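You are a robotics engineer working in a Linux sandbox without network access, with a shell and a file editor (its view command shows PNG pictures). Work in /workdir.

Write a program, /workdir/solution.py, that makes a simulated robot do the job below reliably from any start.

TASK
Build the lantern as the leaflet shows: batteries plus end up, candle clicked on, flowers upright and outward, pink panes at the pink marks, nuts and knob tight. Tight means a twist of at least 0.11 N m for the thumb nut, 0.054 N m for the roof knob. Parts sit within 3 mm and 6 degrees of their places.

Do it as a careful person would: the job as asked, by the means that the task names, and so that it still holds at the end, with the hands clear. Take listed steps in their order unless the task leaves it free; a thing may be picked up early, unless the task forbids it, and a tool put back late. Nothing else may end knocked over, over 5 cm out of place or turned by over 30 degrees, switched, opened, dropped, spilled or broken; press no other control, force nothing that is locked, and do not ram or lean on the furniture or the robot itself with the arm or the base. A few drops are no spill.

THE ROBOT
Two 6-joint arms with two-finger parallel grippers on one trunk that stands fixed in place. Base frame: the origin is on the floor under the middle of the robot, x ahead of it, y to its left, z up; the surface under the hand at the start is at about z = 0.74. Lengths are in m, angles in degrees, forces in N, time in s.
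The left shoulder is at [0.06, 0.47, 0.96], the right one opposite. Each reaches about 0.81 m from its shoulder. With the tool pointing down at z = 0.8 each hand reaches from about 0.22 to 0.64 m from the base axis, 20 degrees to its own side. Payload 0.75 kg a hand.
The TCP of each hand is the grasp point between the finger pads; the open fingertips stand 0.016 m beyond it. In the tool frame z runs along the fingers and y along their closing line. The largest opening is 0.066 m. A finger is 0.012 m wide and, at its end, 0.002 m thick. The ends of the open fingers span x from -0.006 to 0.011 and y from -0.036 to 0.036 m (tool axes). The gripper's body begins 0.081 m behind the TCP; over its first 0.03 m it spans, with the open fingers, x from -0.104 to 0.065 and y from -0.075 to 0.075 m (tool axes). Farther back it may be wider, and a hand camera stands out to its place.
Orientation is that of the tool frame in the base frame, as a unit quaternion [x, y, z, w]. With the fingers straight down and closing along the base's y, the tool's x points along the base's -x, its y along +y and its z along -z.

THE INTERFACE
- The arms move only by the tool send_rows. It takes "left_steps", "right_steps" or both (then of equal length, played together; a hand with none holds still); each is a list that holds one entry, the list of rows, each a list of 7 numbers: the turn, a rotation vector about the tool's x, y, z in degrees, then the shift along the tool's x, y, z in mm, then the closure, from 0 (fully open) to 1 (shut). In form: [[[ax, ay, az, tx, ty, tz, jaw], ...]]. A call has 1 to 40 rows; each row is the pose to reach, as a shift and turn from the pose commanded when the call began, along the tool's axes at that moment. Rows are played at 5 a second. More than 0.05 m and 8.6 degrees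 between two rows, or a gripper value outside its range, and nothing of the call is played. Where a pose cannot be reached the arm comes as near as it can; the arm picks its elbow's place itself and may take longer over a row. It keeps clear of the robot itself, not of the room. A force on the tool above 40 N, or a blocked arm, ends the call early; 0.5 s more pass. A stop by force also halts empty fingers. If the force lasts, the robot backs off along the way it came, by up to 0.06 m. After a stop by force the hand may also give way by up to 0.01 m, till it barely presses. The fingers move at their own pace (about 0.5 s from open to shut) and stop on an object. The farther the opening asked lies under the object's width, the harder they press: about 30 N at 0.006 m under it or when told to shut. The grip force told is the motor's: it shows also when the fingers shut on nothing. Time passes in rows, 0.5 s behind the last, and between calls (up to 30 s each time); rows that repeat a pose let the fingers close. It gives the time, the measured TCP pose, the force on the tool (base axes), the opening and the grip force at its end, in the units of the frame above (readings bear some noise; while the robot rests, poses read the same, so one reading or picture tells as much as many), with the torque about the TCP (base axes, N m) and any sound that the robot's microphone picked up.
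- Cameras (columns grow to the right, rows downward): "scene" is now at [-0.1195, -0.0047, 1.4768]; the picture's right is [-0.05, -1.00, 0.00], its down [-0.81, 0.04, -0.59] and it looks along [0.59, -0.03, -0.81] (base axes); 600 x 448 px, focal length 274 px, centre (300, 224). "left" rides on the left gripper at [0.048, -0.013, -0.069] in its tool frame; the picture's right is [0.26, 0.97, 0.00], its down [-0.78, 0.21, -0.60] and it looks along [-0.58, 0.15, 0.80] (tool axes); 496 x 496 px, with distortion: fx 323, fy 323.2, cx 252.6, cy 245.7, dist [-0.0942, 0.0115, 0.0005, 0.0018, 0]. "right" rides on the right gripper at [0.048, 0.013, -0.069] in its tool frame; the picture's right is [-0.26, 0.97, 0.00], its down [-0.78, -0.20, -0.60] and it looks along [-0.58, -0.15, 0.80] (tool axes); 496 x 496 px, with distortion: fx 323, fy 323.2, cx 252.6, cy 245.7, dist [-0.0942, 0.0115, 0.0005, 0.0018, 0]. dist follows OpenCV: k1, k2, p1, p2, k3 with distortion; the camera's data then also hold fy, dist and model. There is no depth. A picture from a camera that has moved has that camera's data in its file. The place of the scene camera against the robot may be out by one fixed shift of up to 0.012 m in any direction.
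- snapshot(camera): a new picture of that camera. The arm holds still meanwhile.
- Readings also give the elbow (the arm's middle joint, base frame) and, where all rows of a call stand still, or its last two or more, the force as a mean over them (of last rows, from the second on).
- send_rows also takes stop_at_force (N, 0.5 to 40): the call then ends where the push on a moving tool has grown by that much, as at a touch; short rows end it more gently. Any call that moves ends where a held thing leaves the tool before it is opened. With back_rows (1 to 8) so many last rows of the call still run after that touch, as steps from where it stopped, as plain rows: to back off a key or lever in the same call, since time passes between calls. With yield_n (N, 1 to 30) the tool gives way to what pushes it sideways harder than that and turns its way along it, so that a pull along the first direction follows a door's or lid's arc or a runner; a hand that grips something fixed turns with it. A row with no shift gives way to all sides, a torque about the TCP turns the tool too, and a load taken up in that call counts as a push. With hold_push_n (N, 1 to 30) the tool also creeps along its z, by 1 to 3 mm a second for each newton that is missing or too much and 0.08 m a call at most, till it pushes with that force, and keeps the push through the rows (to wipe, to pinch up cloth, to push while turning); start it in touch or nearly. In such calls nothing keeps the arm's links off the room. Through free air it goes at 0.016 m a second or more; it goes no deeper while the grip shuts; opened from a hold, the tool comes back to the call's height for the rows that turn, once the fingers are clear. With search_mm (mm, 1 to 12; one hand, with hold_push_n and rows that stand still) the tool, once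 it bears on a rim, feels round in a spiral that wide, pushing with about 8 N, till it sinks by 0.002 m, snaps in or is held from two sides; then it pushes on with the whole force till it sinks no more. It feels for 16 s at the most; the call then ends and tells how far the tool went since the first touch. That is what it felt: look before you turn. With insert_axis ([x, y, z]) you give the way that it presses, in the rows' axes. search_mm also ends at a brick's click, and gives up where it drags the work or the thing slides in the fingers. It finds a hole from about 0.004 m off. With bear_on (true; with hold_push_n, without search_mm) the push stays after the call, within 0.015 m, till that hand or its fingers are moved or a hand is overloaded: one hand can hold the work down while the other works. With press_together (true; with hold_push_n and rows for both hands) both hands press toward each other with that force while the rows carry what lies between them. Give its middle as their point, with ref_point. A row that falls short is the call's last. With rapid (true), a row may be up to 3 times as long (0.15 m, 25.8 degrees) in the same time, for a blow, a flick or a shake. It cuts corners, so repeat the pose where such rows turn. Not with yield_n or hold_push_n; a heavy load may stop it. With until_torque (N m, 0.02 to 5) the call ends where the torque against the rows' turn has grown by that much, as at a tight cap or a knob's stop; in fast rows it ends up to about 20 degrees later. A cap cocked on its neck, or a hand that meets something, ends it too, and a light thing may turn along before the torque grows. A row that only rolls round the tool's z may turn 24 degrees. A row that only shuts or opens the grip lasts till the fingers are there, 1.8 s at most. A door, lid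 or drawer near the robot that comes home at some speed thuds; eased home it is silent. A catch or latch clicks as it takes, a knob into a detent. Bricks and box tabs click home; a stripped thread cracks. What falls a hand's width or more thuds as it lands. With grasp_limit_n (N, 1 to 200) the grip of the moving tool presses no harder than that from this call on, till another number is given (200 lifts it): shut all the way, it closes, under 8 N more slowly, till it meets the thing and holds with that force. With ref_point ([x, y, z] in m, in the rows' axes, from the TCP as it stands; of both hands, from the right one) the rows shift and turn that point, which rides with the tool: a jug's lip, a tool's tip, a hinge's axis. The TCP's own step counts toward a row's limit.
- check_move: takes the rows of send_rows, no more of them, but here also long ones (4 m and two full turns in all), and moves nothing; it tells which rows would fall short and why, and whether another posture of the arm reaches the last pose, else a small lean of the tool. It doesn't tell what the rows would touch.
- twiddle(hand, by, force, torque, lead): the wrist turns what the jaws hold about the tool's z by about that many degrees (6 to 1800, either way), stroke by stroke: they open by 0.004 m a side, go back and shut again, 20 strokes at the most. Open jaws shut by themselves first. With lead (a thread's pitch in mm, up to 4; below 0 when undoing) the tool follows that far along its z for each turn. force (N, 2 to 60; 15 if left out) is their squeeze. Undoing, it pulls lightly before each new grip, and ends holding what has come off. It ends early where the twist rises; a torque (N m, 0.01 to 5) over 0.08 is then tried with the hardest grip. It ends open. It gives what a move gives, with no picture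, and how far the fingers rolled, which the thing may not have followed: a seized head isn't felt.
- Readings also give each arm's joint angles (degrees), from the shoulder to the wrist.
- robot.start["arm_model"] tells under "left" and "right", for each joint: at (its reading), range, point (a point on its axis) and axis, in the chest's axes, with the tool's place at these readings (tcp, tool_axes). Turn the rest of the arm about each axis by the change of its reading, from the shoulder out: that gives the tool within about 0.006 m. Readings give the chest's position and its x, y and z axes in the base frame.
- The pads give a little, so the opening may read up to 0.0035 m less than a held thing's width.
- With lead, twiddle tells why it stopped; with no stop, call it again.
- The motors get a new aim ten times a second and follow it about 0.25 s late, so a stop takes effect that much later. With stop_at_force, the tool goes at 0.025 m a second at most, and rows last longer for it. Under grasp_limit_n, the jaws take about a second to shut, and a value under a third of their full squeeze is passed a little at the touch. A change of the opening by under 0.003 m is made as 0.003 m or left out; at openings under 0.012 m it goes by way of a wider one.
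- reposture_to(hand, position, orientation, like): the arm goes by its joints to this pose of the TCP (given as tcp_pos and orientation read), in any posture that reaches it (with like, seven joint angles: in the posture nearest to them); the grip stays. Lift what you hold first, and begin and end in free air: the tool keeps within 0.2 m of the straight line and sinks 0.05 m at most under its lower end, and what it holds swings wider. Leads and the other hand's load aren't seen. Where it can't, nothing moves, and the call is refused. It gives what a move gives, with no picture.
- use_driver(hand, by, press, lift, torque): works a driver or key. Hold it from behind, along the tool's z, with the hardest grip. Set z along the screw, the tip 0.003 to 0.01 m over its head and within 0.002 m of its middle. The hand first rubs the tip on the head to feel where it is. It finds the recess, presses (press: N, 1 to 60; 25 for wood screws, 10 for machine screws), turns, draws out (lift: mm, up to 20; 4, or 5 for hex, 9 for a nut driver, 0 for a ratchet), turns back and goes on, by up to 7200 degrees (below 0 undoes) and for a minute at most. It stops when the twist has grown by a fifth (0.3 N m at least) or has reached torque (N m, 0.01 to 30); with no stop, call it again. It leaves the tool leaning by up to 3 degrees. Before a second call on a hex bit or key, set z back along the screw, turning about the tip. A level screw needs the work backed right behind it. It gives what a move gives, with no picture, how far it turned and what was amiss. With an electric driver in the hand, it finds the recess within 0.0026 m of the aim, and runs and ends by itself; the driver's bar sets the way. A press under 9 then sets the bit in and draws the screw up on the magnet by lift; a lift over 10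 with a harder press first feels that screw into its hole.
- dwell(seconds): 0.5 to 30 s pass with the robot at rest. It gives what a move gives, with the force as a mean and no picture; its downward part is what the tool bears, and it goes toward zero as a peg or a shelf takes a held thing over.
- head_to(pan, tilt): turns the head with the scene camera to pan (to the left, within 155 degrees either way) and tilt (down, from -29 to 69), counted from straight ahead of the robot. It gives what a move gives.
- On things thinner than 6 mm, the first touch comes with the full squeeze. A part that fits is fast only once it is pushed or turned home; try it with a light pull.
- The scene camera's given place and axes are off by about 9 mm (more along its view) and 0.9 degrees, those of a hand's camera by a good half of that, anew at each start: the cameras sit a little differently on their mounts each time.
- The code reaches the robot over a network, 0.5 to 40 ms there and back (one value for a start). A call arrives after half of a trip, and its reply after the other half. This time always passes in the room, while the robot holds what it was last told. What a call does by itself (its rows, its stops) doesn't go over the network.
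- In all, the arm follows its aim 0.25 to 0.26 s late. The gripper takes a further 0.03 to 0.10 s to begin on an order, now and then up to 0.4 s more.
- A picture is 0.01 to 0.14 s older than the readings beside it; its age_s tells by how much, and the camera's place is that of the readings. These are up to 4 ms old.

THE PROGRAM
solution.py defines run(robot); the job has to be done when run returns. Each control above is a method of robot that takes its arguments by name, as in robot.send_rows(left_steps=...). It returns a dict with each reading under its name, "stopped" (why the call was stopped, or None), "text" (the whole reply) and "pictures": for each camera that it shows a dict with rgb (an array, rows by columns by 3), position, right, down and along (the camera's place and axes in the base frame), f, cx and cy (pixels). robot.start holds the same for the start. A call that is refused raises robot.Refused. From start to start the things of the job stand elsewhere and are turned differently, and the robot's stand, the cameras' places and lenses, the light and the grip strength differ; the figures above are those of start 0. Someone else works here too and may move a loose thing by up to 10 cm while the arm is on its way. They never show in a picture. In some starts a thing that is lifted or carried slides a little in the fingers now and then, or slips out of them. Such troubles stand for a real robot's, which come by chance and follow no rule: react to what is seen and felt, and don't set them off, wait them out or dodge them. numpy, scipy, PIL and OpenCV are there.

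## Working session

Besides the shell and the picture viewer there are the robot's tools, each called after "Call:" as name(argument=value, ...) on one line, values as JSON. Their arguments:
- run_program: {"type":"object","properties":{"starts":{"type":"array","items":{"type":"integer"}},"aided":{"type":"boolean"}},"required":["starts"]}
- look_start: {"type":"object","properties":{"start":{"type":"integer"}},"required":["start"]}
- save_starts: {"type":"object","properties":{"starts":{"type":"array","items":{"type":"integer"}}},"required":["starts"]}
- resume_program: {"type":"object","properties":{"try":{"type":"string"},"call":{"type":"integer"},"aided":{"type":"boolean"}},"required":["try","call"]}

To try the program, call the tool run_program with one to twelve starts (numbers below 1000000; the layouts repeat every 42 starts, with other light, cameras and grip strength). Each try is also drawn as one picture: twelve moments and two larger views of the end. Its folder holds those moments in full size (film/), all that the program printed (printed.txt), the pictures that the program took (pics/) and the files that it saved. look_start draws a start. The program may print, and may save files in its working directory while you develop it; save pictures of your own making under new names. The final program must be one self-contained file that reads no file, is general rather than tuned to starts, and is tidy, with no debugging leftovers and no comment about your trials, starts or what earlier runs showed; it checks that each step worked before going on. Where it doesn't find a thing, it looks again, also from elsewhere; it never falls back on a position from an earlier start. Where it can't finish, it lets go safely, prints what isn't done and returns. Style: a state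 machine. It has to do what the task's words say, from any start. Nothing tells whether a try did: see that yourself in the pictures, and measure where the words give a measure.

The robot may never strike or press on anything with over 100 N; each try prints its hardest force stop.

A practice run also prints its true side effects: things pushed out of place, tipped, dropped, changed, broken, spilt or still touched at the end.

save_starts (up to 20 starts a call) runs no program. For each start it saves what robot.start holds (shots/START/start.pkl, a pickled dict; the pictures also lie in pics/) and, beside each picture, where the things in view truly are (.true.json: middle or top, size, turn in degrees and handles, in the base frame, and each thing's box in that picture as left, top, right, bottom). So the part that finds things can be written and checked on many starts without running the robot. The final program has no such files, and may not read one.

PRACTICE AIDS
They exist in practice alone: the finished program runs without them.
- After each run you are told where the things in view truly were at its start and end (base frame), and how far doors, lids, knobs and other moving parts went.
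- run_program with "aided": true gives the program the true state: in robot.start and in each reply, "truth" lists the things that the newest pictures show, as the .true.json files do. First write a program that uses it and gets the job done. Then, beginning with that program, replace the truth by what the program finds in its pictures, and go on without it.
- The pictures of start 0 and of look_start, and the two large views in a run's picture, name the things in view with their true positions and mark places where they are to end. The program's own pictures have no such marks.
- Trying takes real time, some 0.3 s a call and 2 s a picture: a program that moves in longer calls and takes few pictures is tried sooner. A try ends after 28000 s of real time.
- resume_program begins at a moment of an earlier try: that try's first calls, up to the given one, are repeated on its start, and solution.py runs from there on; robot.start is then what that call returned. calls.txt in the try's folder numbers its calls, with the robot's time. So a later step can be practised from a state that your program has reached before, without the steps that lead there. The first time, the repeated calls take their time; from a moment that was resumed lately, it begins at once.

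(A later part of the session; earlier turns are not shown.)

```bash
cd /workdir/runs; for d in 044_start*; do echo "== $d"; grep -E "twist|slid " $d/printed.txt | cut -c1-200; done | head -170
```

```text
== 044_start101
  slid [-27.72  11.48   0.  ] [ -4.91 -11.08  -4.48]
  slid [-27.72  11.48   0.  ] [-5.13 -9.2  -3.81]
  twist [ 0.   -0.05  0.02  0.03 -0.04 -0.06 -0.05 -0.11 -0.07 -0.02 -0.03] idle [ 0.04  0.01 -0.03  0.01  0.06] height 0.06 [-7.22 -2.96 -6.75]
  twist [ 0.    0.03  0.02  0.   -0.02 -0.04 -0.09 -0.04 -0.04 -0.01  0.03] idle [ 0.04  0.01 -0.03  0.01  0.06] height 0.14 [-6.03 -3.35 -7.45]
  twist [ 0.    0.01 -0.    0.01 -0.07 -0.06 -0.04 -0.08 -0.07  0.   -0.01] idle [ 0.04  0.01 -0.03  0.01  0.06] height 0.02 [-5.05 -2.64 -7.93]
  twist [ 0.    0.01 -0.01 -0.   -0.    0.   -0.08 -0.02 -0.03 -0.01  0.03] idle [ 0.04  0.01 -0.03  0.01  0.06] height -0.09 [-3.17 -2.25 -9.23]
  twist [ 0.    0.05 -0.01 -0.03  0.02 -0.01  0.02  0.04  0.06  0.12  0.19] idle [ 0.04  0.01 -0.03  0.01  0.06] height -0.04 [ -1.82  -1.52 -10.21]
  twist [0.   0.12 0.07 0.14 0.09 0.21 0.2  0.21 0.2  0.18 0.2 ] idle [ 0.04  0.01 -0.03  0.01  0.06] height -0.17 [ -0.76  -1.94 -11.6 ]
  twist [0.   0.29 0.28 0.22 0.14 0.06 0.07 0.16 0.25 0.26 0.17] idle [ 0.04  0.01 -0.03  0.01  0.06] height -0.1 [  1.08  -1.87 -12.94]
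  slid [-27.72  11.48   0.  ] [-22.97   8.13   0.11]
  twist [ 0.    0.04  0.09  0.06  0.08  0.07  0.01 -0.06 -0.   -0.01  0.03] idle [ 0.01 -0.04 -0.03 -0.03  0.01] height 0.54 [-18.12  -5.57   1.27]
  twist [ 0.    0.07 -0.01  0.02 -0.02  0.04 -0.04  0.03  0.09 -0.01  0.08] idle [ 0.01 -0.04 -0.03 -0.03  0.01] height 0.42 [-17.53  -6.24   1.29]
  twist [ 0.    0.11  0.02  0.1   0.01 -0.    0.01  0.02  0.03 -0.    0.02] idle [ 0.01 -0.04 -0.03 -0.03  0.01] height 0.23 [-17.61  -6.64   1.28]
  twist [0.   0.08 0.06 0.05 0.02 0.03 0.03 0.03 0.06 0.21 0.22] idle [ 0.01 -0.04 -0.03 -0.03  0.01] height 0.3 [-17.34  -7.95   1.04]
  twist [0.   0.13 0.07 0.17 0.23 0.19 0.32 0.23 0.18 0.19 0.19] idle [ 0.01 -0.04 -0.03 -0.03  0.01] height 0.23 [-17.06  -8.3    1.25]
  slid [-27.72  11.48   0.  ] [-18.5   -2.07  -0.55]
  twist [ 0.    0.03  0.    0.   -0.    0.    0.03  0.02  0.04  0.03  0.04] idle [-0.03 -0.03 -0.03 -0.03  0.02] height 0.35 [-37.77  -3.5  -10.08]
  twist [ 0.   -0.03 -0.03  0.01  0.01  0.02  0.04  0.06  0.05  0.11  0.2 ] idle [-0.03 -0.03 -0.03 -0.03  0.02] height 0.24 [-39.93  -3.67 -10.13]
  twist [0.   0.17 0.22 0.11 0.11 0.14 0.22 0.26 0.32 0.38] idle [-0.03 -0.03 -0.03 -0.03  0.02] height 0.26 [-39.81  -3.86 -10.34]
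  twist [0.   0.2  0.33 0.22 0.25 0.2  0.13 0.13 0.19 0.29 0.33] idle [-0.03 -0.03 -0.03 -0.03  0.02] height 0.23 [-40.29  -3.46 -10.38]
  twist [0.   0.01 0.02 0.03 0.05 0.08 0.03 0.02 0.03 0.04 0.05] idle [ 0.04  0.03 -0.    0.   -0.01] height 0.36 [-44.83   5.17 -14.56]
  twist [0.   0.03 0.06 0.04 0.03 0.07 0.05 0.04 0.03 0.05 0.04] idle [ 0.04  0.03 -0.    0.   -0.01] height 0.33 [-45.02   4.83 -14.64]
  twist [0.   0.1  0.12 0.12 0.21 0.22 0.34 0.4  0.44] idle [ 0.04  0.03 -0.    0.   -0.01] height 0.26 [-44.81   4.57 -14.53]
  twist [0.   0.34 0.35 0.31] idle [ 0.04  0.03 -0.    0.   -0.01] height 0.28 [-44.89   4.15 -14.51]
  twist [ 0.   -0.04 -0.03 -0.06 -0.03 -0.06 -0.03  0.    0.01 -0.   -0.01] idle [ 0.02 -0.05 -0.01  0.02 -0.01] height 0.68 [-44.77   5.15 -14.48]
  twist [ 0.   -0.04 -0.05  0.02 -0.07 -0.05 -0.02  0.01  0.05  0.12  0.08] idle [ 0.02 -0.05 -0.01  0.02 -0.01] height 0.71 [-44.84   5.04 -14.45]
  twist [0.   0.08 0.19 0.17 0.18 0.19 0.15 0.2  0.15 0.21 0.18] idle [ 0.02 -0.05 -0.01  0.02 -0.01] height 0.62 [-44.93   4.99 -14.55]
  twist [0.   0.   0.13 0.12 0.12 0.09 0.2  0.21 0.23 0.16 0.21] idle [ 0.02 -0.05 -0.01  0.02 -0.01] height 0.69 [-45.01   4.87 -14.58]
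== 044_start107
  twist [ 0.    0.02 -0.01  0.01 -0.04 -0.01 -0.    0.02  0.05  0.02  0.06] idle [ 0.   -0.01  0.02 -0.02  0.01] height 0.27 [3.63 5.   1.61]
  twist [0.   0.07 0.11 0.1  0.08 0.11 0.11 0.13 0.23 0.29 0.27] idle [ 0.   -0.01  0.02 -0.02  0.01] height 0.22 [3.55 5.13 1.62]
  twist [ 0.   -0.    0.15  0.27  0.31  0.22  0.24  0.16  0.09  0.06  0.15] idle [ 0.   -0.01  0.02 -0.02  0.01] height 0.22 [3.38 5.31 1.72]
  twist [ 0.    0.02  0.04 -0.01  0.   -0.    0.06  0.02 -0.   -0.    0.02] idle [-0.04 -0.04 -0.02  0.   -0.01] height 0.34 [ 6.64 -1.41  1.63]
  twist [ 0.    0.07  0.06  0.04 -0.05 -0.02 -0.05 -0.04 -0.05  0.06  0.02] idle [-0.04 -0.04 -0.02  0.   -0.01] height 0.25 [ 6.71 -1.44  1.89]
  twist [ 0.    0.06  0.03  0.01  0.06  0.01 -0.07  0.02  0.04  0.02  0.03] idle [-0.04 -0.04 -0.02  0.   -0.01] height 0.14 [ 6.65 -1.71  1.56]
  twist [ 0.    0.05  0.01 -0.05  0.05 -0.02 -0.02  0.03  0.04  0.12  0.05] idle [-0.04 -0.04 -0.02  0.   -0.01] height 0.14 [ 6.8  -1.86  1.69]
  twist [0.   0.11 0.15 0.15 0.07 0.02 0.11 0.14 0.19 0.28 0.28] idle [-0.04 -0.04 -0.02  0.   -0.01] height 0.12 [ 6.84 -1.98  1.8 ]
  twist [0.   0.12 0.22 0.24 0.24 0.18 0.13 0.06 0.07 0.17 0.21] idle [-0.04 -0.04 -0.02  0.   -0.01] height 0.19 [ 7.06 -1.94  1.98]
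  twist [ 0.    0.02  0.03  0.02  0.01 -0.01  0.02 -0.02  0.03  0.06  0.04] idle [ 0.04  0.05 -0.    0.02 -0.02] height 0.23 [ 5.31 -0.41  1.67]
  twist [ 0.    0.01  0.04  0.04  0.02  0.04  0.04 -0.01 -0.02 -0.    0.05] idle [ 0.04  0.05 -0.    0.02 -0.02] height 0.3 [5.11 0.12 1.44]
  twist [0.   0.08 0.13 0.14 0.11 0.11 0.07 0.12 0.19 0.21 0.23] idle [ 0.04  0.05 -0.    0.02 -0.02] height 0.25 [4.29 1.22 0.75]
  twist [0.   0.02 0.13 0.28 0.27 0.28] idle [ 0.04  0.05 -0.    0.02 -0.02] height 0.28 [4.35 1.43 0.66]
  twist [ 0.    0.02 -0.03  0.03  0.03  0.05  0.03  0.05  0.02  0.01  0.01] idle [ 0.04 -0.    0.    0.03 -0.02] height 0.28 [-0.84  3.42 -2.53]
  twist [0.   0.04 0.02 0.06 0.04 0.08 0.17 0.19 0.23 0.15 0.09] idle [ 0.04 -0.    0.    0.03 -0.02] height 0.04 [-1.34  4.38 -3.14]
  twist [0.   0.18 0.17 0.1  0.08 0.22 0.31 0.31 0.33] idle [ 0.04 -0.    0.    0.03 -0.02] height 0.19 [-1.16  4.65 -3.3 ]
  twist [ 0.    0.02  0.06 -0.01  0.02  0.06  0.14  0.23  0.27  0.19  0.16] idle [ 0.   -0.06 -0.03 -0.02  0.01] height 0.59 [-1.66  5.53 -2.97]
  twist [0.   0.04 0.06 0.13 0.18 0.14 0.15 0.16 0.15 0.23 0.27] idle [ 0.   -0.06 -0.03 -0.02  0.01] height 0.5 [-1.59  4.68 -3.06]
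== 044_start110
  twist [ 0.   -0.03  0.    0.05 -0.08 -0.05 -0.02 -0.02  0.07 -0.01  0.02] idle [-0.01 -0.01  0.01  0.02  0.01] height 0.51 [ 0.42  3.25 -1.87]
  twist [ 0.    0.02  0.01  0.03 -0.06 -0.06 -0.02 -0.05 -0.05 -0.02 -0.03] idle [-0.01 -0.01  0.01  0.02  0.01] height 0.35 [ 1.14  3.73 -2.2 ]
  twist [ 0.    0.03 -0.03 -0.06 -0.11 -0.01 -0.03 -0.08  0.   -0.02 -0.02] idle [-0.01 -0.01  0.01  0.02  0.01] height 0.08 [ 1.12  3.88 -2.5 ]
  twist [ 0.   -0.04 -0.09 -0.03 -0.01 -0.   -0.03 -0.   -0.04  0.01  0.02] idle [-0.01 -0.01  0.01  0.02  0.01] height 0.3 [-0.19  7.55 -5.24]
  twist [ 0.    0.04  0.02 -0.1  -0.04 -0.07 -0.05 -0.02 -0.05 -0.04  0.01] idle [-0.01 -0.01  0.01  0.02  0.01] height 0.14 [ 0.09  7.09 -5.5 ]
  twist [ 0.    0.02  0.03  0.    0.01  0.01  0.05 -0.04  0.06  0.11  0.16] idle [-0.01 -0.01  0.01  0.02  0.01] height 0.04 [ 0.64  7.39 -5.82]
  twist [0.   0.1  0.07 0.07 0.09 0.17 0.22 0.18 0.22 0.21 0.2 ] idle [-0.01 -0.01  0.01  0.02  0.01] height 0.07 [ 1.43  7.   -6.99]
  twist [0.   0.29 0.23 0.14 0.07 0.02 0.06 0.13 0.27 0.2  0.21] idle [-0.01 -0.01  0.01  0.02  0.01] height 0.14 [ 1.98  7.24 -7.23]
  twist [0.   0.22 0.28 0.35 0.25] idle [-0.02  0.06 -0.02 -0.03 -0.05] height 0.17 [10.37  3.01 -0.81]
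  twist [0.   0.15 0.26 0.31 0.29] idle [-0.02  0.06 -0.02 -0.03 -0.05] height 0.08 [10.59  2.98 -0.73]
  twist [ 0.   -0.01  0.06  0.06 -0.04  0.04  0.01  0.02 -0.02 -0.06  0.01] idle [ 0.01  0.    0.    0.02 -0.  ] height 0.16 [5.84 6.23 1.14]
  twist [ 0.   -0.01  0.01  0.05  0.01  0.03 -0.03  0.08  0.05  0.11  0.12] idle [ 0.01  0.    0.    0.02 -0.  ] height 0.14 [5.69 6.51 1.22]
  twist [0.   0.11 0.21 0.27 0.29 0.25] idle [ 0.01  0.    0.    0.02 -0.  ] height 0.32 [5.82 6.86 1.15]
  twist [0.   0.13 0.07 0.03 0.17 0.29 0.24 0.2  0.14 0.08 0.11] idle [ 0.01  0.    0.    0.02 -0.  ] height 0.1 [5.76 7.43 1.12]
  twist [ 0.   -0.   -0.    0.01 -0.02  0.05 -0.05 -0.03 -0.01 -0.    0.01] idle [0.   0.05 0.02 0.05 0.04] height 0.41 [3.47 2.1  1.63]
  twist [ 0.   -0.06 -0.06  0.01 -0.    0.   -0.02  0.   -0.01 -0.01 -0.04] idle [0.   0.05 0.02 0.05 0.04] height 0.41 [3.32 2.64 1.31]
  twist [ 0.   -0.01 -0.01  0.01 -0.06  0.01  0.02 -0.01 -0.06 -0.03 -0.  ] idle [0.   0.05 0.02 0.05 0.04] height 0.37 [3.31 3.88 0.89]
  twist [ 0.   -0.06  0.02 -0.02 -0.03  0.01 -0.   -0.02  0.03 -0.05  0.  ] idle [0.   0.05 0.02 0.05 0.04] height 0.29 [3.67 3.93 0.76]
  twist [ 0.   -0.01 -0.01  0.03 -0.03  0.06  0.14  0.16  0.2   0.24  0.27] idle [0.   0.05 0.02 0.05 0.04] height 0.37 [ 2.15  6.84 -1.05]
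  twist [0.   0.03 0.06 0.22 0.32 0.34] idle [0.   0.05 0.02 0.05 0.04] height 0.41 [ 0.55  9.78 -3.11]
  twist [0.   0.05 0.12 0.11 0.13 0.14 0.12 0.04 0.12 0.16 0.19] idle [-0.03  0.01  0.01 -0.02  0.01] height 0.7 [ 0.15  8.98 -3.32]
  twist [0.   0.15 0.1  0.04 0.16 0.11 0.23 0.25 0.24] idle [-0.03  0.01  0.01 -0.02  0.01] height 0.91 [ 0.12  8.7  -3.35]
== 044_start114
  twist [ 0.   -0.03 -0.07 -0.01 -0.06 -0.07 -0.06 -0.   -0.01 -0.03  0.04] idle [ 0.05 -0.05 -0.01  0.02  0.03] height 0.31 [2.13 4.67 0.34]
  twist [ 0.    0.01 -0.03 -0.07 -0.03 -0.03 -0.05 -0.02 -0.05  0.01  0.01] idle [ 0.05 -0.05 -0.01  0.02  0.03] height 0.2 [2.42 5.02 0.33]
  twist [ 0.    0.04 -0.02  0.01  0.01 -0.01  0.05  0.16  0.15  0.16  0.1 ] idle [ 0.05 -0.05 -0.01  0.02  0.03] height 0.2 [2.38 5.15 0.39]
  twist [0.   0.2  0.17 0.08 0.09 0.11 0.2  0.21 0.27 0.26 0.15] idle [ 0.05 -0.05 -0.01  0.02  0.03] height 0.19 [2.52 5.31 0.37]
  twist [ 0.    0.05  0.05  0.05  0.01 -0.05 -0.05 -0.04  0.04  0.    0.12] idle [ 0.03 -0.04 -0.   -0.02 -0.01] height 0.15 [ 12.13 -11.97   2.12]
  twist [0.   0.11 0.   0.07 0.06 0.06 0.06 0.14 0.16 0.23 0.29] idle [ 0.03 -0.04 -0.   -0.02 -0.01] height 0.09 [ 12.41 -12.81   2.33]
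  twist [0.   0.08 0.17 0.22 0.25 0.26 0.22 0.22 0.17 0.22 0.24] idle [ 0.03 -0.04 -0.   -0.02 -0.01] height 0.1 [ 12.91 -13.06   2.7 ]
  twist [ 0.   -0.04 -0.03  0.02 -0.01  0.05  0.08  0.12  0.19  0.23  0.26] idle [ 0.04 -0.   -0.02  0.02  0.02] height 0.15 [ -4.31 -14.53  -6.68]
  twist [0.   0.11 0.12 0.25 0.31 0.34] idle [ 0.04 -0.   -0.02  0.02  0.02] height 0.22 [ -4.47 -14.06  -7.04]
  twist [0.   0.12 0.15 0.19 0.22 0.29 0.32] idle [ 0.03 -0.02  0.01  0.02  0.03] height 0.63 [-11.65   6.51 -20.21]
  twist [0.   0.29 0.24 0.2  0.11 0.19 0.25 0.35 0.37] idle [ 0.03 -0.02  0.01  0.02  0.03] height 0.55 [-11.67   7.16 -20.49]
  twist [0.   0.08 0.04 0.11 0.06 0.05 0.16 0.25 0.21 0.22 0.17] idle [ 0.02 -0.04  0.03  0.05  0.01] height 0.96 [-11.42   7.18 -20.01]
  twist [0.   0.05 0.03 0.06 0.04 0.09 0.13 0.13 0.17 0.18 0.23] idle [ 0.02 -0.04  0.03  0.05  0.01] height 0.66 [-11.29   7.12 -20.12]
== 044_start119
  twist [ 0.   -0.01 -0.04 -0.07 -0.01 -0.09 -0.01  0.    0.    0.07  0.08] idle [ 0.02 -0.01 -0.08 -0.02 -0.01] height 0.16 [ 4.36  8.77 -2.86]
  twist [ 0.    0.06  0.    0.02  0.03 -0.    0.02  0.12  0.15  0.17  0.19] idle [ 0.02 -0.01 -0.08 -0.02 -0.01] height 0.2 [ 5.24  9.28 -3.06]
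  twist [0.   0.11 0.09 0.1  0.16 0.18 0.15 0.16 0.19 0.11 0.04] idle [ 0.02 -0.01 -0.08 -0.02 -0.01] height 0.24 [ 5.49  9.06 -3.32]
  twist [ 0.    0.02 -0.02 -0.02 -0.03 -0.05 -0.07 -0.06  0.   -0.03 -0.02] idle [-0.05  0.    0.02  0.06  0.05] height 0.37 [11.83 -9.31 -5.46]
  twist [ 0.   -0.02  0.02 -0.05 -0.07 -0.14 -0.06 -0.01 -0.07  0.01 -0.01] idle [-0.05  0.    0.02  0.06  0.05] height 0.2 [ 12.72 -10.01  -4.8 ]
  twist [ 0.   -0.02  0.   -0.01 -0.04 -0.08 -0.06 -0.04 -0.04 -0.06 -0.04] idle [-0.05  0.    0.02  0.06  0.05] height 0.09 [ 13.28 -11.17  -4.48]
  twist [ 0.    0.03 -0.02  0.01 -0.08 -0.07  0.   -0.03  0.01  0.01 -0.02] idle [-0.05  0.    0.02  0.06  0.05] height 0.06 [ 13.67 -11.25  -4.36]
  twist [ 0.   -0.01  0.01 -0.02 -0.06 -0.01 -0.01 -0.01 -0.04 -0.04 -0.01] idle [-0.05  0.    0.02  0.06  0.05] height -0.07 [ 14.22 -11.91  -3.98]
  twist [ 0.   -0.03  0.02  0.    0.   -0.    0.03  0.04  0.07  0.1   0.16] idle [-0.05  0.    0.02  0.06  0.05] height -0.09 [ 15.01 -12.45  -3.29]
  twist [0.   0.07 0.04 0.11 0.11 0.1  0.17 0.3  0.22 0.18 0.18] idle [-0.05  0.    0.02  0.06  0.05] height -0.06 [ 14.94 -12.71  -3.65]
  twist [0.   0.21 0.15 0.15 0.03 0.02 0.04 0.15 0.26 0.18 0.2 ] idle [-0.05  0.    0.02  0.06  0.05] height -0.04 [ 14.63 -12.61  -3.8 ]
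  twist [ 0.    0.05 -0.04 -0.03 -0.08 -0.07 -0.05 -0.03 -0.02 -0.02 -0.02] idle [ 0.01  0.03 -0.06 -0.02  0.03] height 0.43 [ 7.51 -0.44  1.93]
  twist [ 0.    0.02  0.01 -0.04 -0.06 -0.05 -0.08 -0.09 -0.01 -0.03 -0.03] idle [ 0.01  0.03 -0.06 -0.02  0.03] height 0.22 [ 6.76 -0.74  1.94]
  twist [ 0.   -0.01 -0.03  0.02 -0.07 -0.04 -0.03  0.04  0.13  0.08  0.16] idle [ 0.01  0.03 -0.06 -0.02  0.03] height 0.21 [ 4.02 -1.84  0.41]
  twist [0.   0.11 0.02 0.09 0.09 0.12 0.14 0.14 0.14 0.09 0.13] idle [ 0.01  0.03 -0.06 -0.02  0.03] height 0.27 [ 4.12 -1.96  0.31]
  twist [0.   0.24 0.12 0.05 0.01 0.06 0.14 0.28 0.15 0.09 0.12] idle [ 0.01  0.03 -0.06 -0.02  0.03] height 0.26 [ 3.77 -2.75  0.61]
  twist [ 0.    0.2   0.21  0.17  0.11  0.07 -0.06  0.05  0.18  0.27  0.2 ] idle [ 0.01  0.03 -0.06 -0.02  0.03] height 0.2 [-1.37 -5.93 -3.35]
  twist [ 0.    0.06  0.01  0.03 -0.03 -0.05 -0.    0.06  0.14  0.13  0.14] idle [-0.02 -0.01 -0.02 -0.02 -0.02] height 0.1 [-1.48 -5.45 -3.31]
  twist [0.   0.09 0.06 0.08 0.12 0.21 0.27 0.22 0.32 0.28 0.22] idle [-0.02 -0.01 -0.02 -0.02 -0.02] height 0.11 [-1.86 -5.91 -3.9 ]
  twist [0.   0.11 0.19 0.17 0.19 0.17 0.15 0.19 0.2  0.25 0.22] idle [-0.02 -0.01 -0.02 -0.02 -0.02] height 0.24 [-3.35 -6.59 -5.  ]
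  twist [ 0.    0.01  0.04  0.04 -0.03  0.01  0.01  0.06  0.01  0.06  0.05] idle [ 0.04  0.02 -0.03 -0.04 -0.03] height 0.41 [-3.27 -7.57 -5.24]
  twist [ 0.    0.01  0.05  0.02  0.    0.03 -0.01  0.02  0.07  0.09  0.16] idle [ 0.04  0.02 -0.03 -0.04 -0.03] height 0.31 [-3.32 -7.57 -5.23]
  twist [0.   0.09 0.11 0.11 0.2  0.07 0.02 0.17 0.27 0.29 0.27] idle [ 0.04  0.02 -0.03 -0.04 -0.03] height 0.3 [-3.38 -7.49 -5.26]
== 044_start122
  twist [ 0.   -0.03  0.03 -0.03 -0.03 -0.02 -0.03 -0.    0.04  0.05  0.06] idle [-0.01 -0.06 -0.03 -0.02  0.01] height 0.4 [ 9.2  15.04 -2.8 ]
  twist [ 0.    0.01 -0.02 -0.06 -0.04 -0.03 -0.02 -0.06 -0.03  0.03  0.04] idle [-0.01 -0.06 -0.03 -0.02  0.01] height 0.27 [ 9.14 14.99 -2.72]
  twist [0.   0.   0.07 0.01 0.04 0.01 0.05 0.11 0.12 0.25 0.29] idle [-0.01 -0.06 -0.03 -0.02  0.01] height 0.23 [ 9.35 15.12 -2.78]
  twist [0.   0.02 0.14 0.13 0.23 0.25 0.22 0.16 0.1  0.08 0.17] idle [-0.01 -0.06 -0.03 -0.02  0.01] height 0.3 [ 9.48 15.   -2.86]
  twist [ 0.    0.01 -0.01  0.01 -0.02 -0.04 -0.07 -0.06  0.    0.01  0.01] idle [ 0.    0.03 -0.04 -0.01  0.  ] height 0.24 [17.55 -7.5  -8.18]
  twist [ 0.    0.04  0.01 -0.02 -0.04 -0.   -0.08 -0.07 -0.   -0.01  0.07] idle [ 0.    0.03 -0.04 -0.01  0.  ] height 0.12 [17.8  -7.71 -7.88]
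  twist [0.   0.04 0.1  0.09 0.14 0.17 0.23 0.15 0.17 0.16 0.05] idle [ 0.    0.03 -0.04 -0.01  0.  ] height 0.2 [18.23 -7.87 -7.84]
  twist [0.   0.24 0.12 0.08 0.1  0.2  0.28 0.26 0.2  0.14 0.17] idle [ 0.    0.03 -0.04 -0.01  0.  ] height 0.17 [18.41 -7.95 -7.71]
  twist [ 0.    0.02 -0.   -0.05 -0.03 -0.01 -0.04 -0.01 -0.02 -0.02  0.  ] idle [-0.04 -0.04 -0.02  0.01 -0.01] height 0.36 [12.08  2.59 -5.1 ]
  twist [ 0.   -0.03 -0.01 -0.07 -0.09 -0.01 -0.07 -0.03 -0.03  0.    0.04] idle [-0.04 -0.04 -0.02  0.01 -0.01] height 0.24 [11.88  2.8  -5.18]
  twist [0.   0.09 0.11 0.16 0.11 0.15 0.21 0.27 0.26 0.25 0.21] idle [-0.04 -0.04 -0.02  0.01 -0.01] height 0.27 [12.33  2.96 -5.76]
  twist [0.   0.2  0.24 0.25 0.13 0.09 0.08 0.08 0.12 0.25 0.26] idle [-0.04 -0.04 -0.02  0.01 -0.01] height 0.19 [11.88  3.45 -6.49]
  twist [0.   0.01 0.02 0.03 0.09 0.11 0.13 0.24 0.26 0.23] idle [0.02 0.02 0.02 0.01 0.02] height 0.16 [ 7.61  0.58 -6.35]
  twist [0.   0.24 0.29 0.17 0.15 0.13 0.06 0.08 0.2  0.28 0.26] idle [0.02 0.02 0.02 0.01 0.02] height 0.27 [ 7.73 -0.12 -6.25]
  twist [0.   0.07 0.04 0.13 0.14 0.11 0.15 0.19 0.18 0.24 0.23] idle [ 0.01  0.02 -0.03  0.01  0.02] height 0.57 [ 7.51  0.45 -6.42]
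  twist [0.   0.01 0.11 0.12 0.11 0.18 0.18 0.14 0.18 0.17 0.22] idle [ 0.01  0.02 -0.03  0.01  0.02] height 0.56 [ 7.43  0.19 -6.52]
== 044_start123
  twist [ 0.   -0.    0.04 -0.02 -0.06 -0.02  0.   -0.02  0.01  0.   -0.01] idle [ 0.03 -0.   -0.05  0.01  0.01] height 0.32 [ 8.    5.02 -0.69]
  twist [ 0.   -0.01 -0.01 -0.08 -0.08 -0.02 -0.07 -0.06 -0.04 -0.    0.05] idle [ 0.03 -0.   -0.05  0.01  0.01] height 0.28 [ 9.16  5.   -1.28]
  twist [ 0.   -0.   -0.04 -0.01 -0.01 -0.02 -0.03 -0.03 -0.01  0.04  0.07] idle [ 0.03 -0.   -0.05  0.01  0.01] height 0.08 [ 9.12  5.36 -1.07]
  twist [0.   0.11 0.12 0.16 0.13 0.17 0.23 0.19 0.26 0.25 0.2 ] idle [ 0.03 -0.   -0.05  0.01  0.01] height 0.17 [ 8.31  4.72 -1.65]
  twist [0.   0.27 0.22 0.22 0.08 0.03 0.04 0.18 0.22 0.29 0.22] idle [ 0.03 -0.   -0.05  0.01  0.01] height 0.14 [ 8.81  4.66 -2.02]
  twist [ 0.   -0.03 -0.03 -0.09 -0.08 -0.11 -0.1  -0.03  0.02 -0.05  0.07] idle [-0.02 -0.07  0.01  0.05  0.01] height 0.19 [ 13.28 -11.12  -5.37]
  twist [ 0.   -0.04 -0.01 -0.04 -0.07 -0.05 -0.08 -0.02 -0.01  0.08  0.04] idle [-0.02 -0.07  0.01  0.05  0.01] height 0.13 [ 13.63 -12.27  -5.3 ]
  twist [0.   0.09 0.07 0.04 0.04 0.07 0.04 0.04 0.07 0.11 0.07] idle [-0.02 -0.07  0.01  0.05  0.01] height 0.05 [ 13.89 -13.42  -5.3 ]
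  twist [0.   0.13 0.09 0.11 0.07 0.06 0.06 0.13 0.11 0.21 0.2 ] idle [-0.02 -0.07  0.01  0.05  0.01] height 0.0 [ 13.82 -14.13  -5.52]
  twist [0.   0.06 0.18 0.27 0.24 0.14 0.11 0.12 0.04 0.19 0.31] idle [-0.02 -0.07  0.01  0.05  0.01] height 0.06 [ 13.42 -14.11  -6.01]
  twist [0.   0.17 0.18 0.11 0.19 0.19 0.24 0.09 0.31 0.37 0.3 ] idle [ 0.03  0.01  0.01 -0.06 -0.02] height 0.4 [ 3.82 -6.99 -9.63]
  twist [0.   0.19 0.33 0.37 0.27] idle [ 0.03  0.01  0.01 -0.06 -0.02] height 0.36 [  3.62  -7.43 -10.22]
  twist [ 0.   -0.06  0.04  0.05 -0.01  0.01  0.07  0.08 -0.    0.03 -0.  ] idle [0.03 0.   0.04 0.01 0.01] height 0.14 [ -0.68  -4.57 -12.6 ]
  twist [0.   0.02 0.03 0.03 0.03 0.14 0.19 0.25 0.28 0.17 0.15] idle [0.03 0.   0.04 0.01 0.01] height 0.06 [ -1.01  -4.71 -12.44]
  twist [0.   0.21 0.17 0.07 0.18 0.25 0.33 0.37] idle [0.03 0.   0.04 0.01 0.01] height 0.18 [ -1.67  -4.86 -12.03]
  twist [ 0.   -0.05 -0.03 -0.01 -0.05  0.08 -0.06  0.15  0.18  0.21  0.19] idle [ 0.05 -0.02  0.    0.02  0.04] height 0.46 [ -2.64  -5.2  -11.99]
  twist [ 0.    0.07 -0.    0.03  0.09  0.11  0.18  0.19  0.21  0.23  0.23] idle [ 0.05 -0.02  0.    0.02  0.04] height 0.47 [ -2.58  -5.18 -12.08]
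== 044_start86
  twist [ 0.    0.03  0.02 -0.04 -0.04 -0.01 -0.09 -0.05  0.02  0.01  0.01] idle [-0.04 -0.04 -0.01  0.03  0.01] height 0.2 [-1.68 -4.68  7.43]
  twist [ 0.    0.06  0.01  0.03 -0.02  0.03 -0.01  0.04  0.07  0.08  0.09] idle [-0.04 -0.04 -0.01  0.03  0.01] height 0.1 [-1.65 -4.28  7.43]
  twist [0.   0.09 0.1  0.13 0.1  0.19 0.19 0.3  0.22 0.2  0.2 ] idle [-0.04 -0.04 -0.01  0.03  0.01] height 0.13 [-1.71 -4.08  7.47]
  twist [0.   0.2  0.23 0.17 0.04 0.04 0.16 0.3  0.24 0.24 0.2 ] idle [-0.04 -0.04 -0.01  0.03  0.01] height 0.15 [-1.37 -3.98  7.21]
  twist [ 0.    0.03  0.05  0.02  0.06  0.   -0.07  0.02  0.06  0.04  0.01] idle [ 0.   -0.06 -0.08  0.01 -0.01] height 0.25 [-0.22 -6.84  6.83]
  twist [ 0.   -0.01 -0.01 -0.03  0.01  0.01 -0.01  0.09  0.07  0.08  0.13] idle [ 0.   -0.06 -0.08  0.01 -0.01] height 0.19 [-0.02 -7.02  6.95]
  twist [0.   0.08 0.18 0.21 0.07 0.15 0.24 0.15 0.13 0.19 0.11] idle [ 0.   -0.06 -0.08  0.01 -0.01] height 0.1 [-0.36 -7.52  6.64]
  twist [0.   0.15 0.16 0.21 0.16 0.12 0.04 0.09 0.24 0.2  0.23] idle [ 0.   -0.06 -0.08  0.01 -0.01] height 0.09 [-0.42 -7.68  6.47]
  twist [0.   0.16 0.23 0.28 0.29] idle [-0.02  0.01  0.02  0.01 -0.  ] height 0.28 [-2.42 -8.1   6.36]
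  twist [0.   0.1  0.21 0.34 0.35 0.32] idle [-0.02  0.01  0.02  0.01 -0.  ] height 0.36 [-2.29 -7.97  6.26]
  twist [0.   0.2  0.31 0.14 0.17 0.17 0.29 0.33 0.38] idle [ 0.02 -0.    0.06  0.02  0.01] height 0.31 [-1.1  -7.87  4.88]
  twist [0.   0.37 0.35 0.37] idle [ 0.02 -0.    0.06  0.02  0.01] height 0.36 [-1.47 -8.39  4.87]
  twist [0.   0.04 0.15 0.09 0.1  0.13 0.04 0.04 0.2  0.2  0.21] idle [ 0.03 -0.02 -0.03  0.   -0.01] height 0.68 [-1.49 -7.89  4.64]
  twist [0.   0.13 0.15 0.09 0.11 0.08 0.08 0.04 0.15 0.24 0.2 ] idle [ 0.03 -0.02 -0.03  0.   -0.01] height 0.83 [-1.42 -7.9   4.62]
== 044_start89
  twist [ 0.    0.14  0.07 -0.02 -0.03 -0.02  0.01  0.05  0.03  0.01  0.03] idle [-0.02 -0.03 -0.03 -0.04  0.01] height 0.6 [7.08 2.38 0.36]
  twist [ 0.    0.03  0.05  0.02  0.04 -0.04 -0.02 -0.05 -0.   -0.   -0.06] idle [-0.02 -0.03 -0.03 -0.04  0.01] height 0.49 [7.44 2.14 0.28]
  twist [ 0.    0.07  0.09  0.03 -0.03 -0.01 -0.02  0.05  0.    0.05 -0.01] idle [-0.02 -0.03 -0.03 -0.04  0.01] height 0.4 [7.77 2.27 0.09]
  twist [ 0.    0.   -0.01  0.04 -0.01 -0.01  0.01 -0.    0.02  0.01  0.04] idle [-0.02 -0.03 -0.03 -0.04  0.01] height 0.29 [ 8.72  2.73 -0.54]
  twist [ 0.    0.    0.04  0.02 -0.05 -0.02 -0.03  0.05 -0.    0.08  0.02] idle [-0.02 -0.03 -0.03 -0.04  0.01] height 0.26 [ 8.67  2.64 -0.68]
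  twist [0.   0.1  0.12 0.08 0.11 0.16 0.2  0.27 0.31 0.27] idle [-0.02 -0.03 -0.03 -0.04  0.01] height 0.15 [ 9.32  3.15 -1.03]
  twist [0.   0.28 0.3  0.2  0.19 0.13 0.07 0.1  0.18 0.3  0.24] idle [-0.02 -0.03 -0.03 -0.04  0.01] height 0.19 [ 9.62  3.53 -1.02]
  twist [ 0.    0.06  0.03 -0.   -0.03 -0.   -0.04 -0.03 -0.02 -0.    0.02] idle [-0.01 -0.01 -0.05 -0.02 -0.02] height 0.3 [ 10.89 -10.86  -4.85]
  twist [ 0.    0.05  0.03  0.03  0.03  0.01 -0.04  0.02  0.03  0.1   0.08] idle [-0.01 -0.01 -0.05 -0.02 -0.02] height 0.28 [ 11.12 -11.43  -4.7 ]
  twist [0.   0.12 0.11 0.07 0.11 0.01 0.15 0.09 0.14 0.19 0.15] idle [-0.01 -0.01 -0.05 -0.02 -0.02] height 0.1 [ 10.81 -12.01  -4.93]
```

```bash
cd /workdir/runs; grep -E "^\[.*(screw|slide)|height|slid|stroke|Trouble" 044_start101/printed.txt | grep -v twist | tail -75 | cut -c1-170
```

```text
Trouble: the battery does not go in
Trouble: the battery does not go in
Trouble: the battery does not go in
Trouble: the battery does not go in
Trouble: the arm does not reach
Trouble: the arm does not reach
Trouble: the arm does not reach
Trouble: the right arm was stopped: stopped in row 4 (right hand): the force on the tool passed its limit at 40 N (the readings are from after the stop); the commanded po
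Trouble: the top frame does not go in
[1087] screw thumb nut
[1087] slide thumb nut
  slid [-27.72  11.48   0.  ] [ -4.91 -11.08  -4.48]
[1100] screw thumb nut
[1100] slide thumb nut
  slid [-27.72  11.48   0.  ] [-5.13 -9.2  -3.81]
[1112] screw thumb nut
  stroke right 67.5 52.5 40.0
  height 5.39 creep [ 0.6  -0.66] pull [-1.53  1.46] aside [-0.31  1.42] [-3.93 -9.95 -4.35]
  height 4.57 creep [0.73 0.28] pull [-3.03  2.09] aside [-0.34  2.68] [-3.3  -9.34 -4.51]
  height 3.52 creep [0.45 0.46] pull [-4.21  2.51] aside [-1.02  2.63] [-2.76 -8.73 -5.19]
  height 2.91 creep [-0.96  0.07] pull [-4.24  3.2 ] aside [-0.93  2.67] [-4.63 -8.69 -5.39]
  height 2.01 creep [-1.5   1.29] pull [-3.9   2.97] aside [-1.04  2.53] [-6.14 -7.46 -5.23]
  height 1.14 creep [-0.68  1.57] pull [-4.17  2.54] aside [-1.66  2.78] [-6.71 -6.23 -5.38]
  height 0.33 creep [-1.53  1.1 ] pull [-3.83  2.48] aside [-1.04  2.73] [-7.81 -5.32 -5.16]
Trouble: the thumb nut is not where it was
[1464] screw thumb nut
[1464] slide thumb nut
  slid [-27.72  11.48   0.  ] [-22.97   8.13   0.11]
[1476] screw thumb nut
  stroke right 457.5 120.0 40.0
  height 5.76 creep [ 0.34 -1.54] pull [-0.48  1.29] aside [-0.26  0.15] [-22.74   7.08  -0.43]
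  height 4.85 creep [ 0.61 -2.04] pull [-1.24  3.05] aside [-0.81  2.48] [-22.65   5.29  -0.42]
  height 4.01 creep [ 2.57 -3.13] pull [-3.79  6.14] aside [-0.61  2.18] [-20.39   1.42   0.27]
  height 3.56 creep [ 0.1  -1.65] pull [-3.83  7.02] aside [-0.25  1.47] [-20.08   0.14   0.05]
  height 2.66 creep [ 0.74 -0.46] pull [-4.16  6.83] aside [-0.34  1.31] [-19.54  -0.73   0.38]
  height 1.37 creep [ 0.81 -1.69] pull [-4.06  6.89] aside [-0.65  1.84] [-19.44  -2.26   0.46]
  height 0.86 creep [ 1.23 -1.13] pull [-4.3   6.75] aside [-0.84  1.91] [-18.57  -4.12   1.12]
  height 0.24 creep [-0.24 -0.96] pull [-3.85  7.01] aside [-0.47  1.26] [-18.72  -4.73   0.92]
Trouble: the thumb nut is not where it was
[1721] screw thumb nut
[1721] slide thumb nut
  slid [-27.72  11.48   0.  ] [-18.5   -2.07  -0.55]
[1733] screw thumb nut
  stroke left 367.5 120.0 30.0
  height 5.65 creep [-0.24  0.09] pull [-0.67  1.18] aside [0.2  0.93] [-18.16  -2.61  -0.71]
  height 4.8 creep [-0.39  0.01] pull [-1.16  2.31] aside [1.28 0.79] [-18.52  -2.56  -0.63]
  height 4.2 creep [-1.15  0.48] pull [-0.93  3.07] aside [0.69 1.04] [-20.23  -2.74  -1.21]
  height 3.42 creep [-1.65  0.95] pull [-0.21  3.5 ] aside [0.03 1.46] [-22.55  -2.3   -1.92]
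  height 2.66 creep [-0.35  0.15] pull [-0.41  4.47] aside [1.57 1.55] [-23.15  -2.36  -2.07]
  height 1.91 creep [-2.63  1.61] pull [1.71 4.38] aside [1.25 1.8 ] [-30.31  -4.61  -6.91]
  height 1.48 creep [-0.06  0.32] pull [1.84 5.2 ] aside [0.25 1.01] [-30.47  -4.44  -7.11]
  height 0.77 creep [-1.12 -0.08] pull [2.86 6.17] aside [1.28 1.35] [-32.6   -5.21  -7.94]
  height 0.22 creep [-2.25  2.94] pull [4.94 4.77] aside [1.58 1.95] [-37.13  -3.69 -10.28]
[1965] screw thumb nut
  stroke right 150.0 150.0 0.0
  height 5.49 creep [-0.32 -0.19] pull [1.18 1.29] aside [ 0.56 -0.16] [-40.73  -4.27 -10.14]
  height 4.95 creep [-0.23  0.77] pull [2.2  1.76] aside [ 0.72 -0.39] [-40.78  -3.83 -10.45]
  height 4.21 creep [-0.92  1.55] pull [3.65 1.59] aside [ 1.04 -0.94] [-41.36  -2.84 -10.98]
  height 3.13 creep [-3.57  7.48] pull [ 7.08 -3.04] aside [ 0.73 -1.09] [-43.52   2.22 -13.25]
  height 2.85 creep [-1.15  0.94] pull [ 7.62 -2.42] aside [ 1.02 -1.25] [-44.25   2.83 -13.71]
  height 1.97 creep [-1.04  1.61] pull [ 7.66 -2.31] aside [ 1.81 -0.81] [-45.03   3.96 -14.26]
  height 1.11 creep [0.07 0.4 ] pull [ 7.82 -1.69] aside [ 1.52 -1.32] [-44.79   4.25 -14.32]
  height 0.55 creep [0.18 0.98] pull [ 7.84 -1.58] aside [ 1.24 -1.08] [-44.59   5.08 -14.43]
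[2193] screw roof knob
  stroke right 472.5 135.0 40.0
  height 6.29 creep [-0.7   0.71] pull [1.89 0.05] aside [-0.14  0.56] [-45.2    4.7  -14.43]
  height 5.34 creep [0.76 0.08] pull [2.58 0.52] aside [-0.1  1.4] [-45.31   4.85 -14.46]
  height 4.53 creep [-0.08 -0.15] pull [3.77 1.13] aside [-0.23  0.95] [-45.46   4.45 -14.33]
  height 3.31 creep [0.07 0.16] pull [4.75 1.42] aside [-0.64  1.27] [-45.07   5.04 -14.67]
  height 2.73 creep [0.41 0.2 ] pull [5.39 1.66] aside [-0.3   1.25] [-44.97   5.11 -14.6 ]
  height 2.0 creep [ 0.08 -0.69] pull [6.19 2.53] aside [-0.25  0.88] [-45.07   4.54 -14.36]
  height 1.17 creep [-0.29  0.55] pull [7.18 2.41] aside [0.17 1.06] [-44.64   5.28 -14.61]
  height 0.53 creep [0.6  0.55] pull [7.45 2.29] aside [-0.08  0.55] [-44.65   5.33 -14.52]
```

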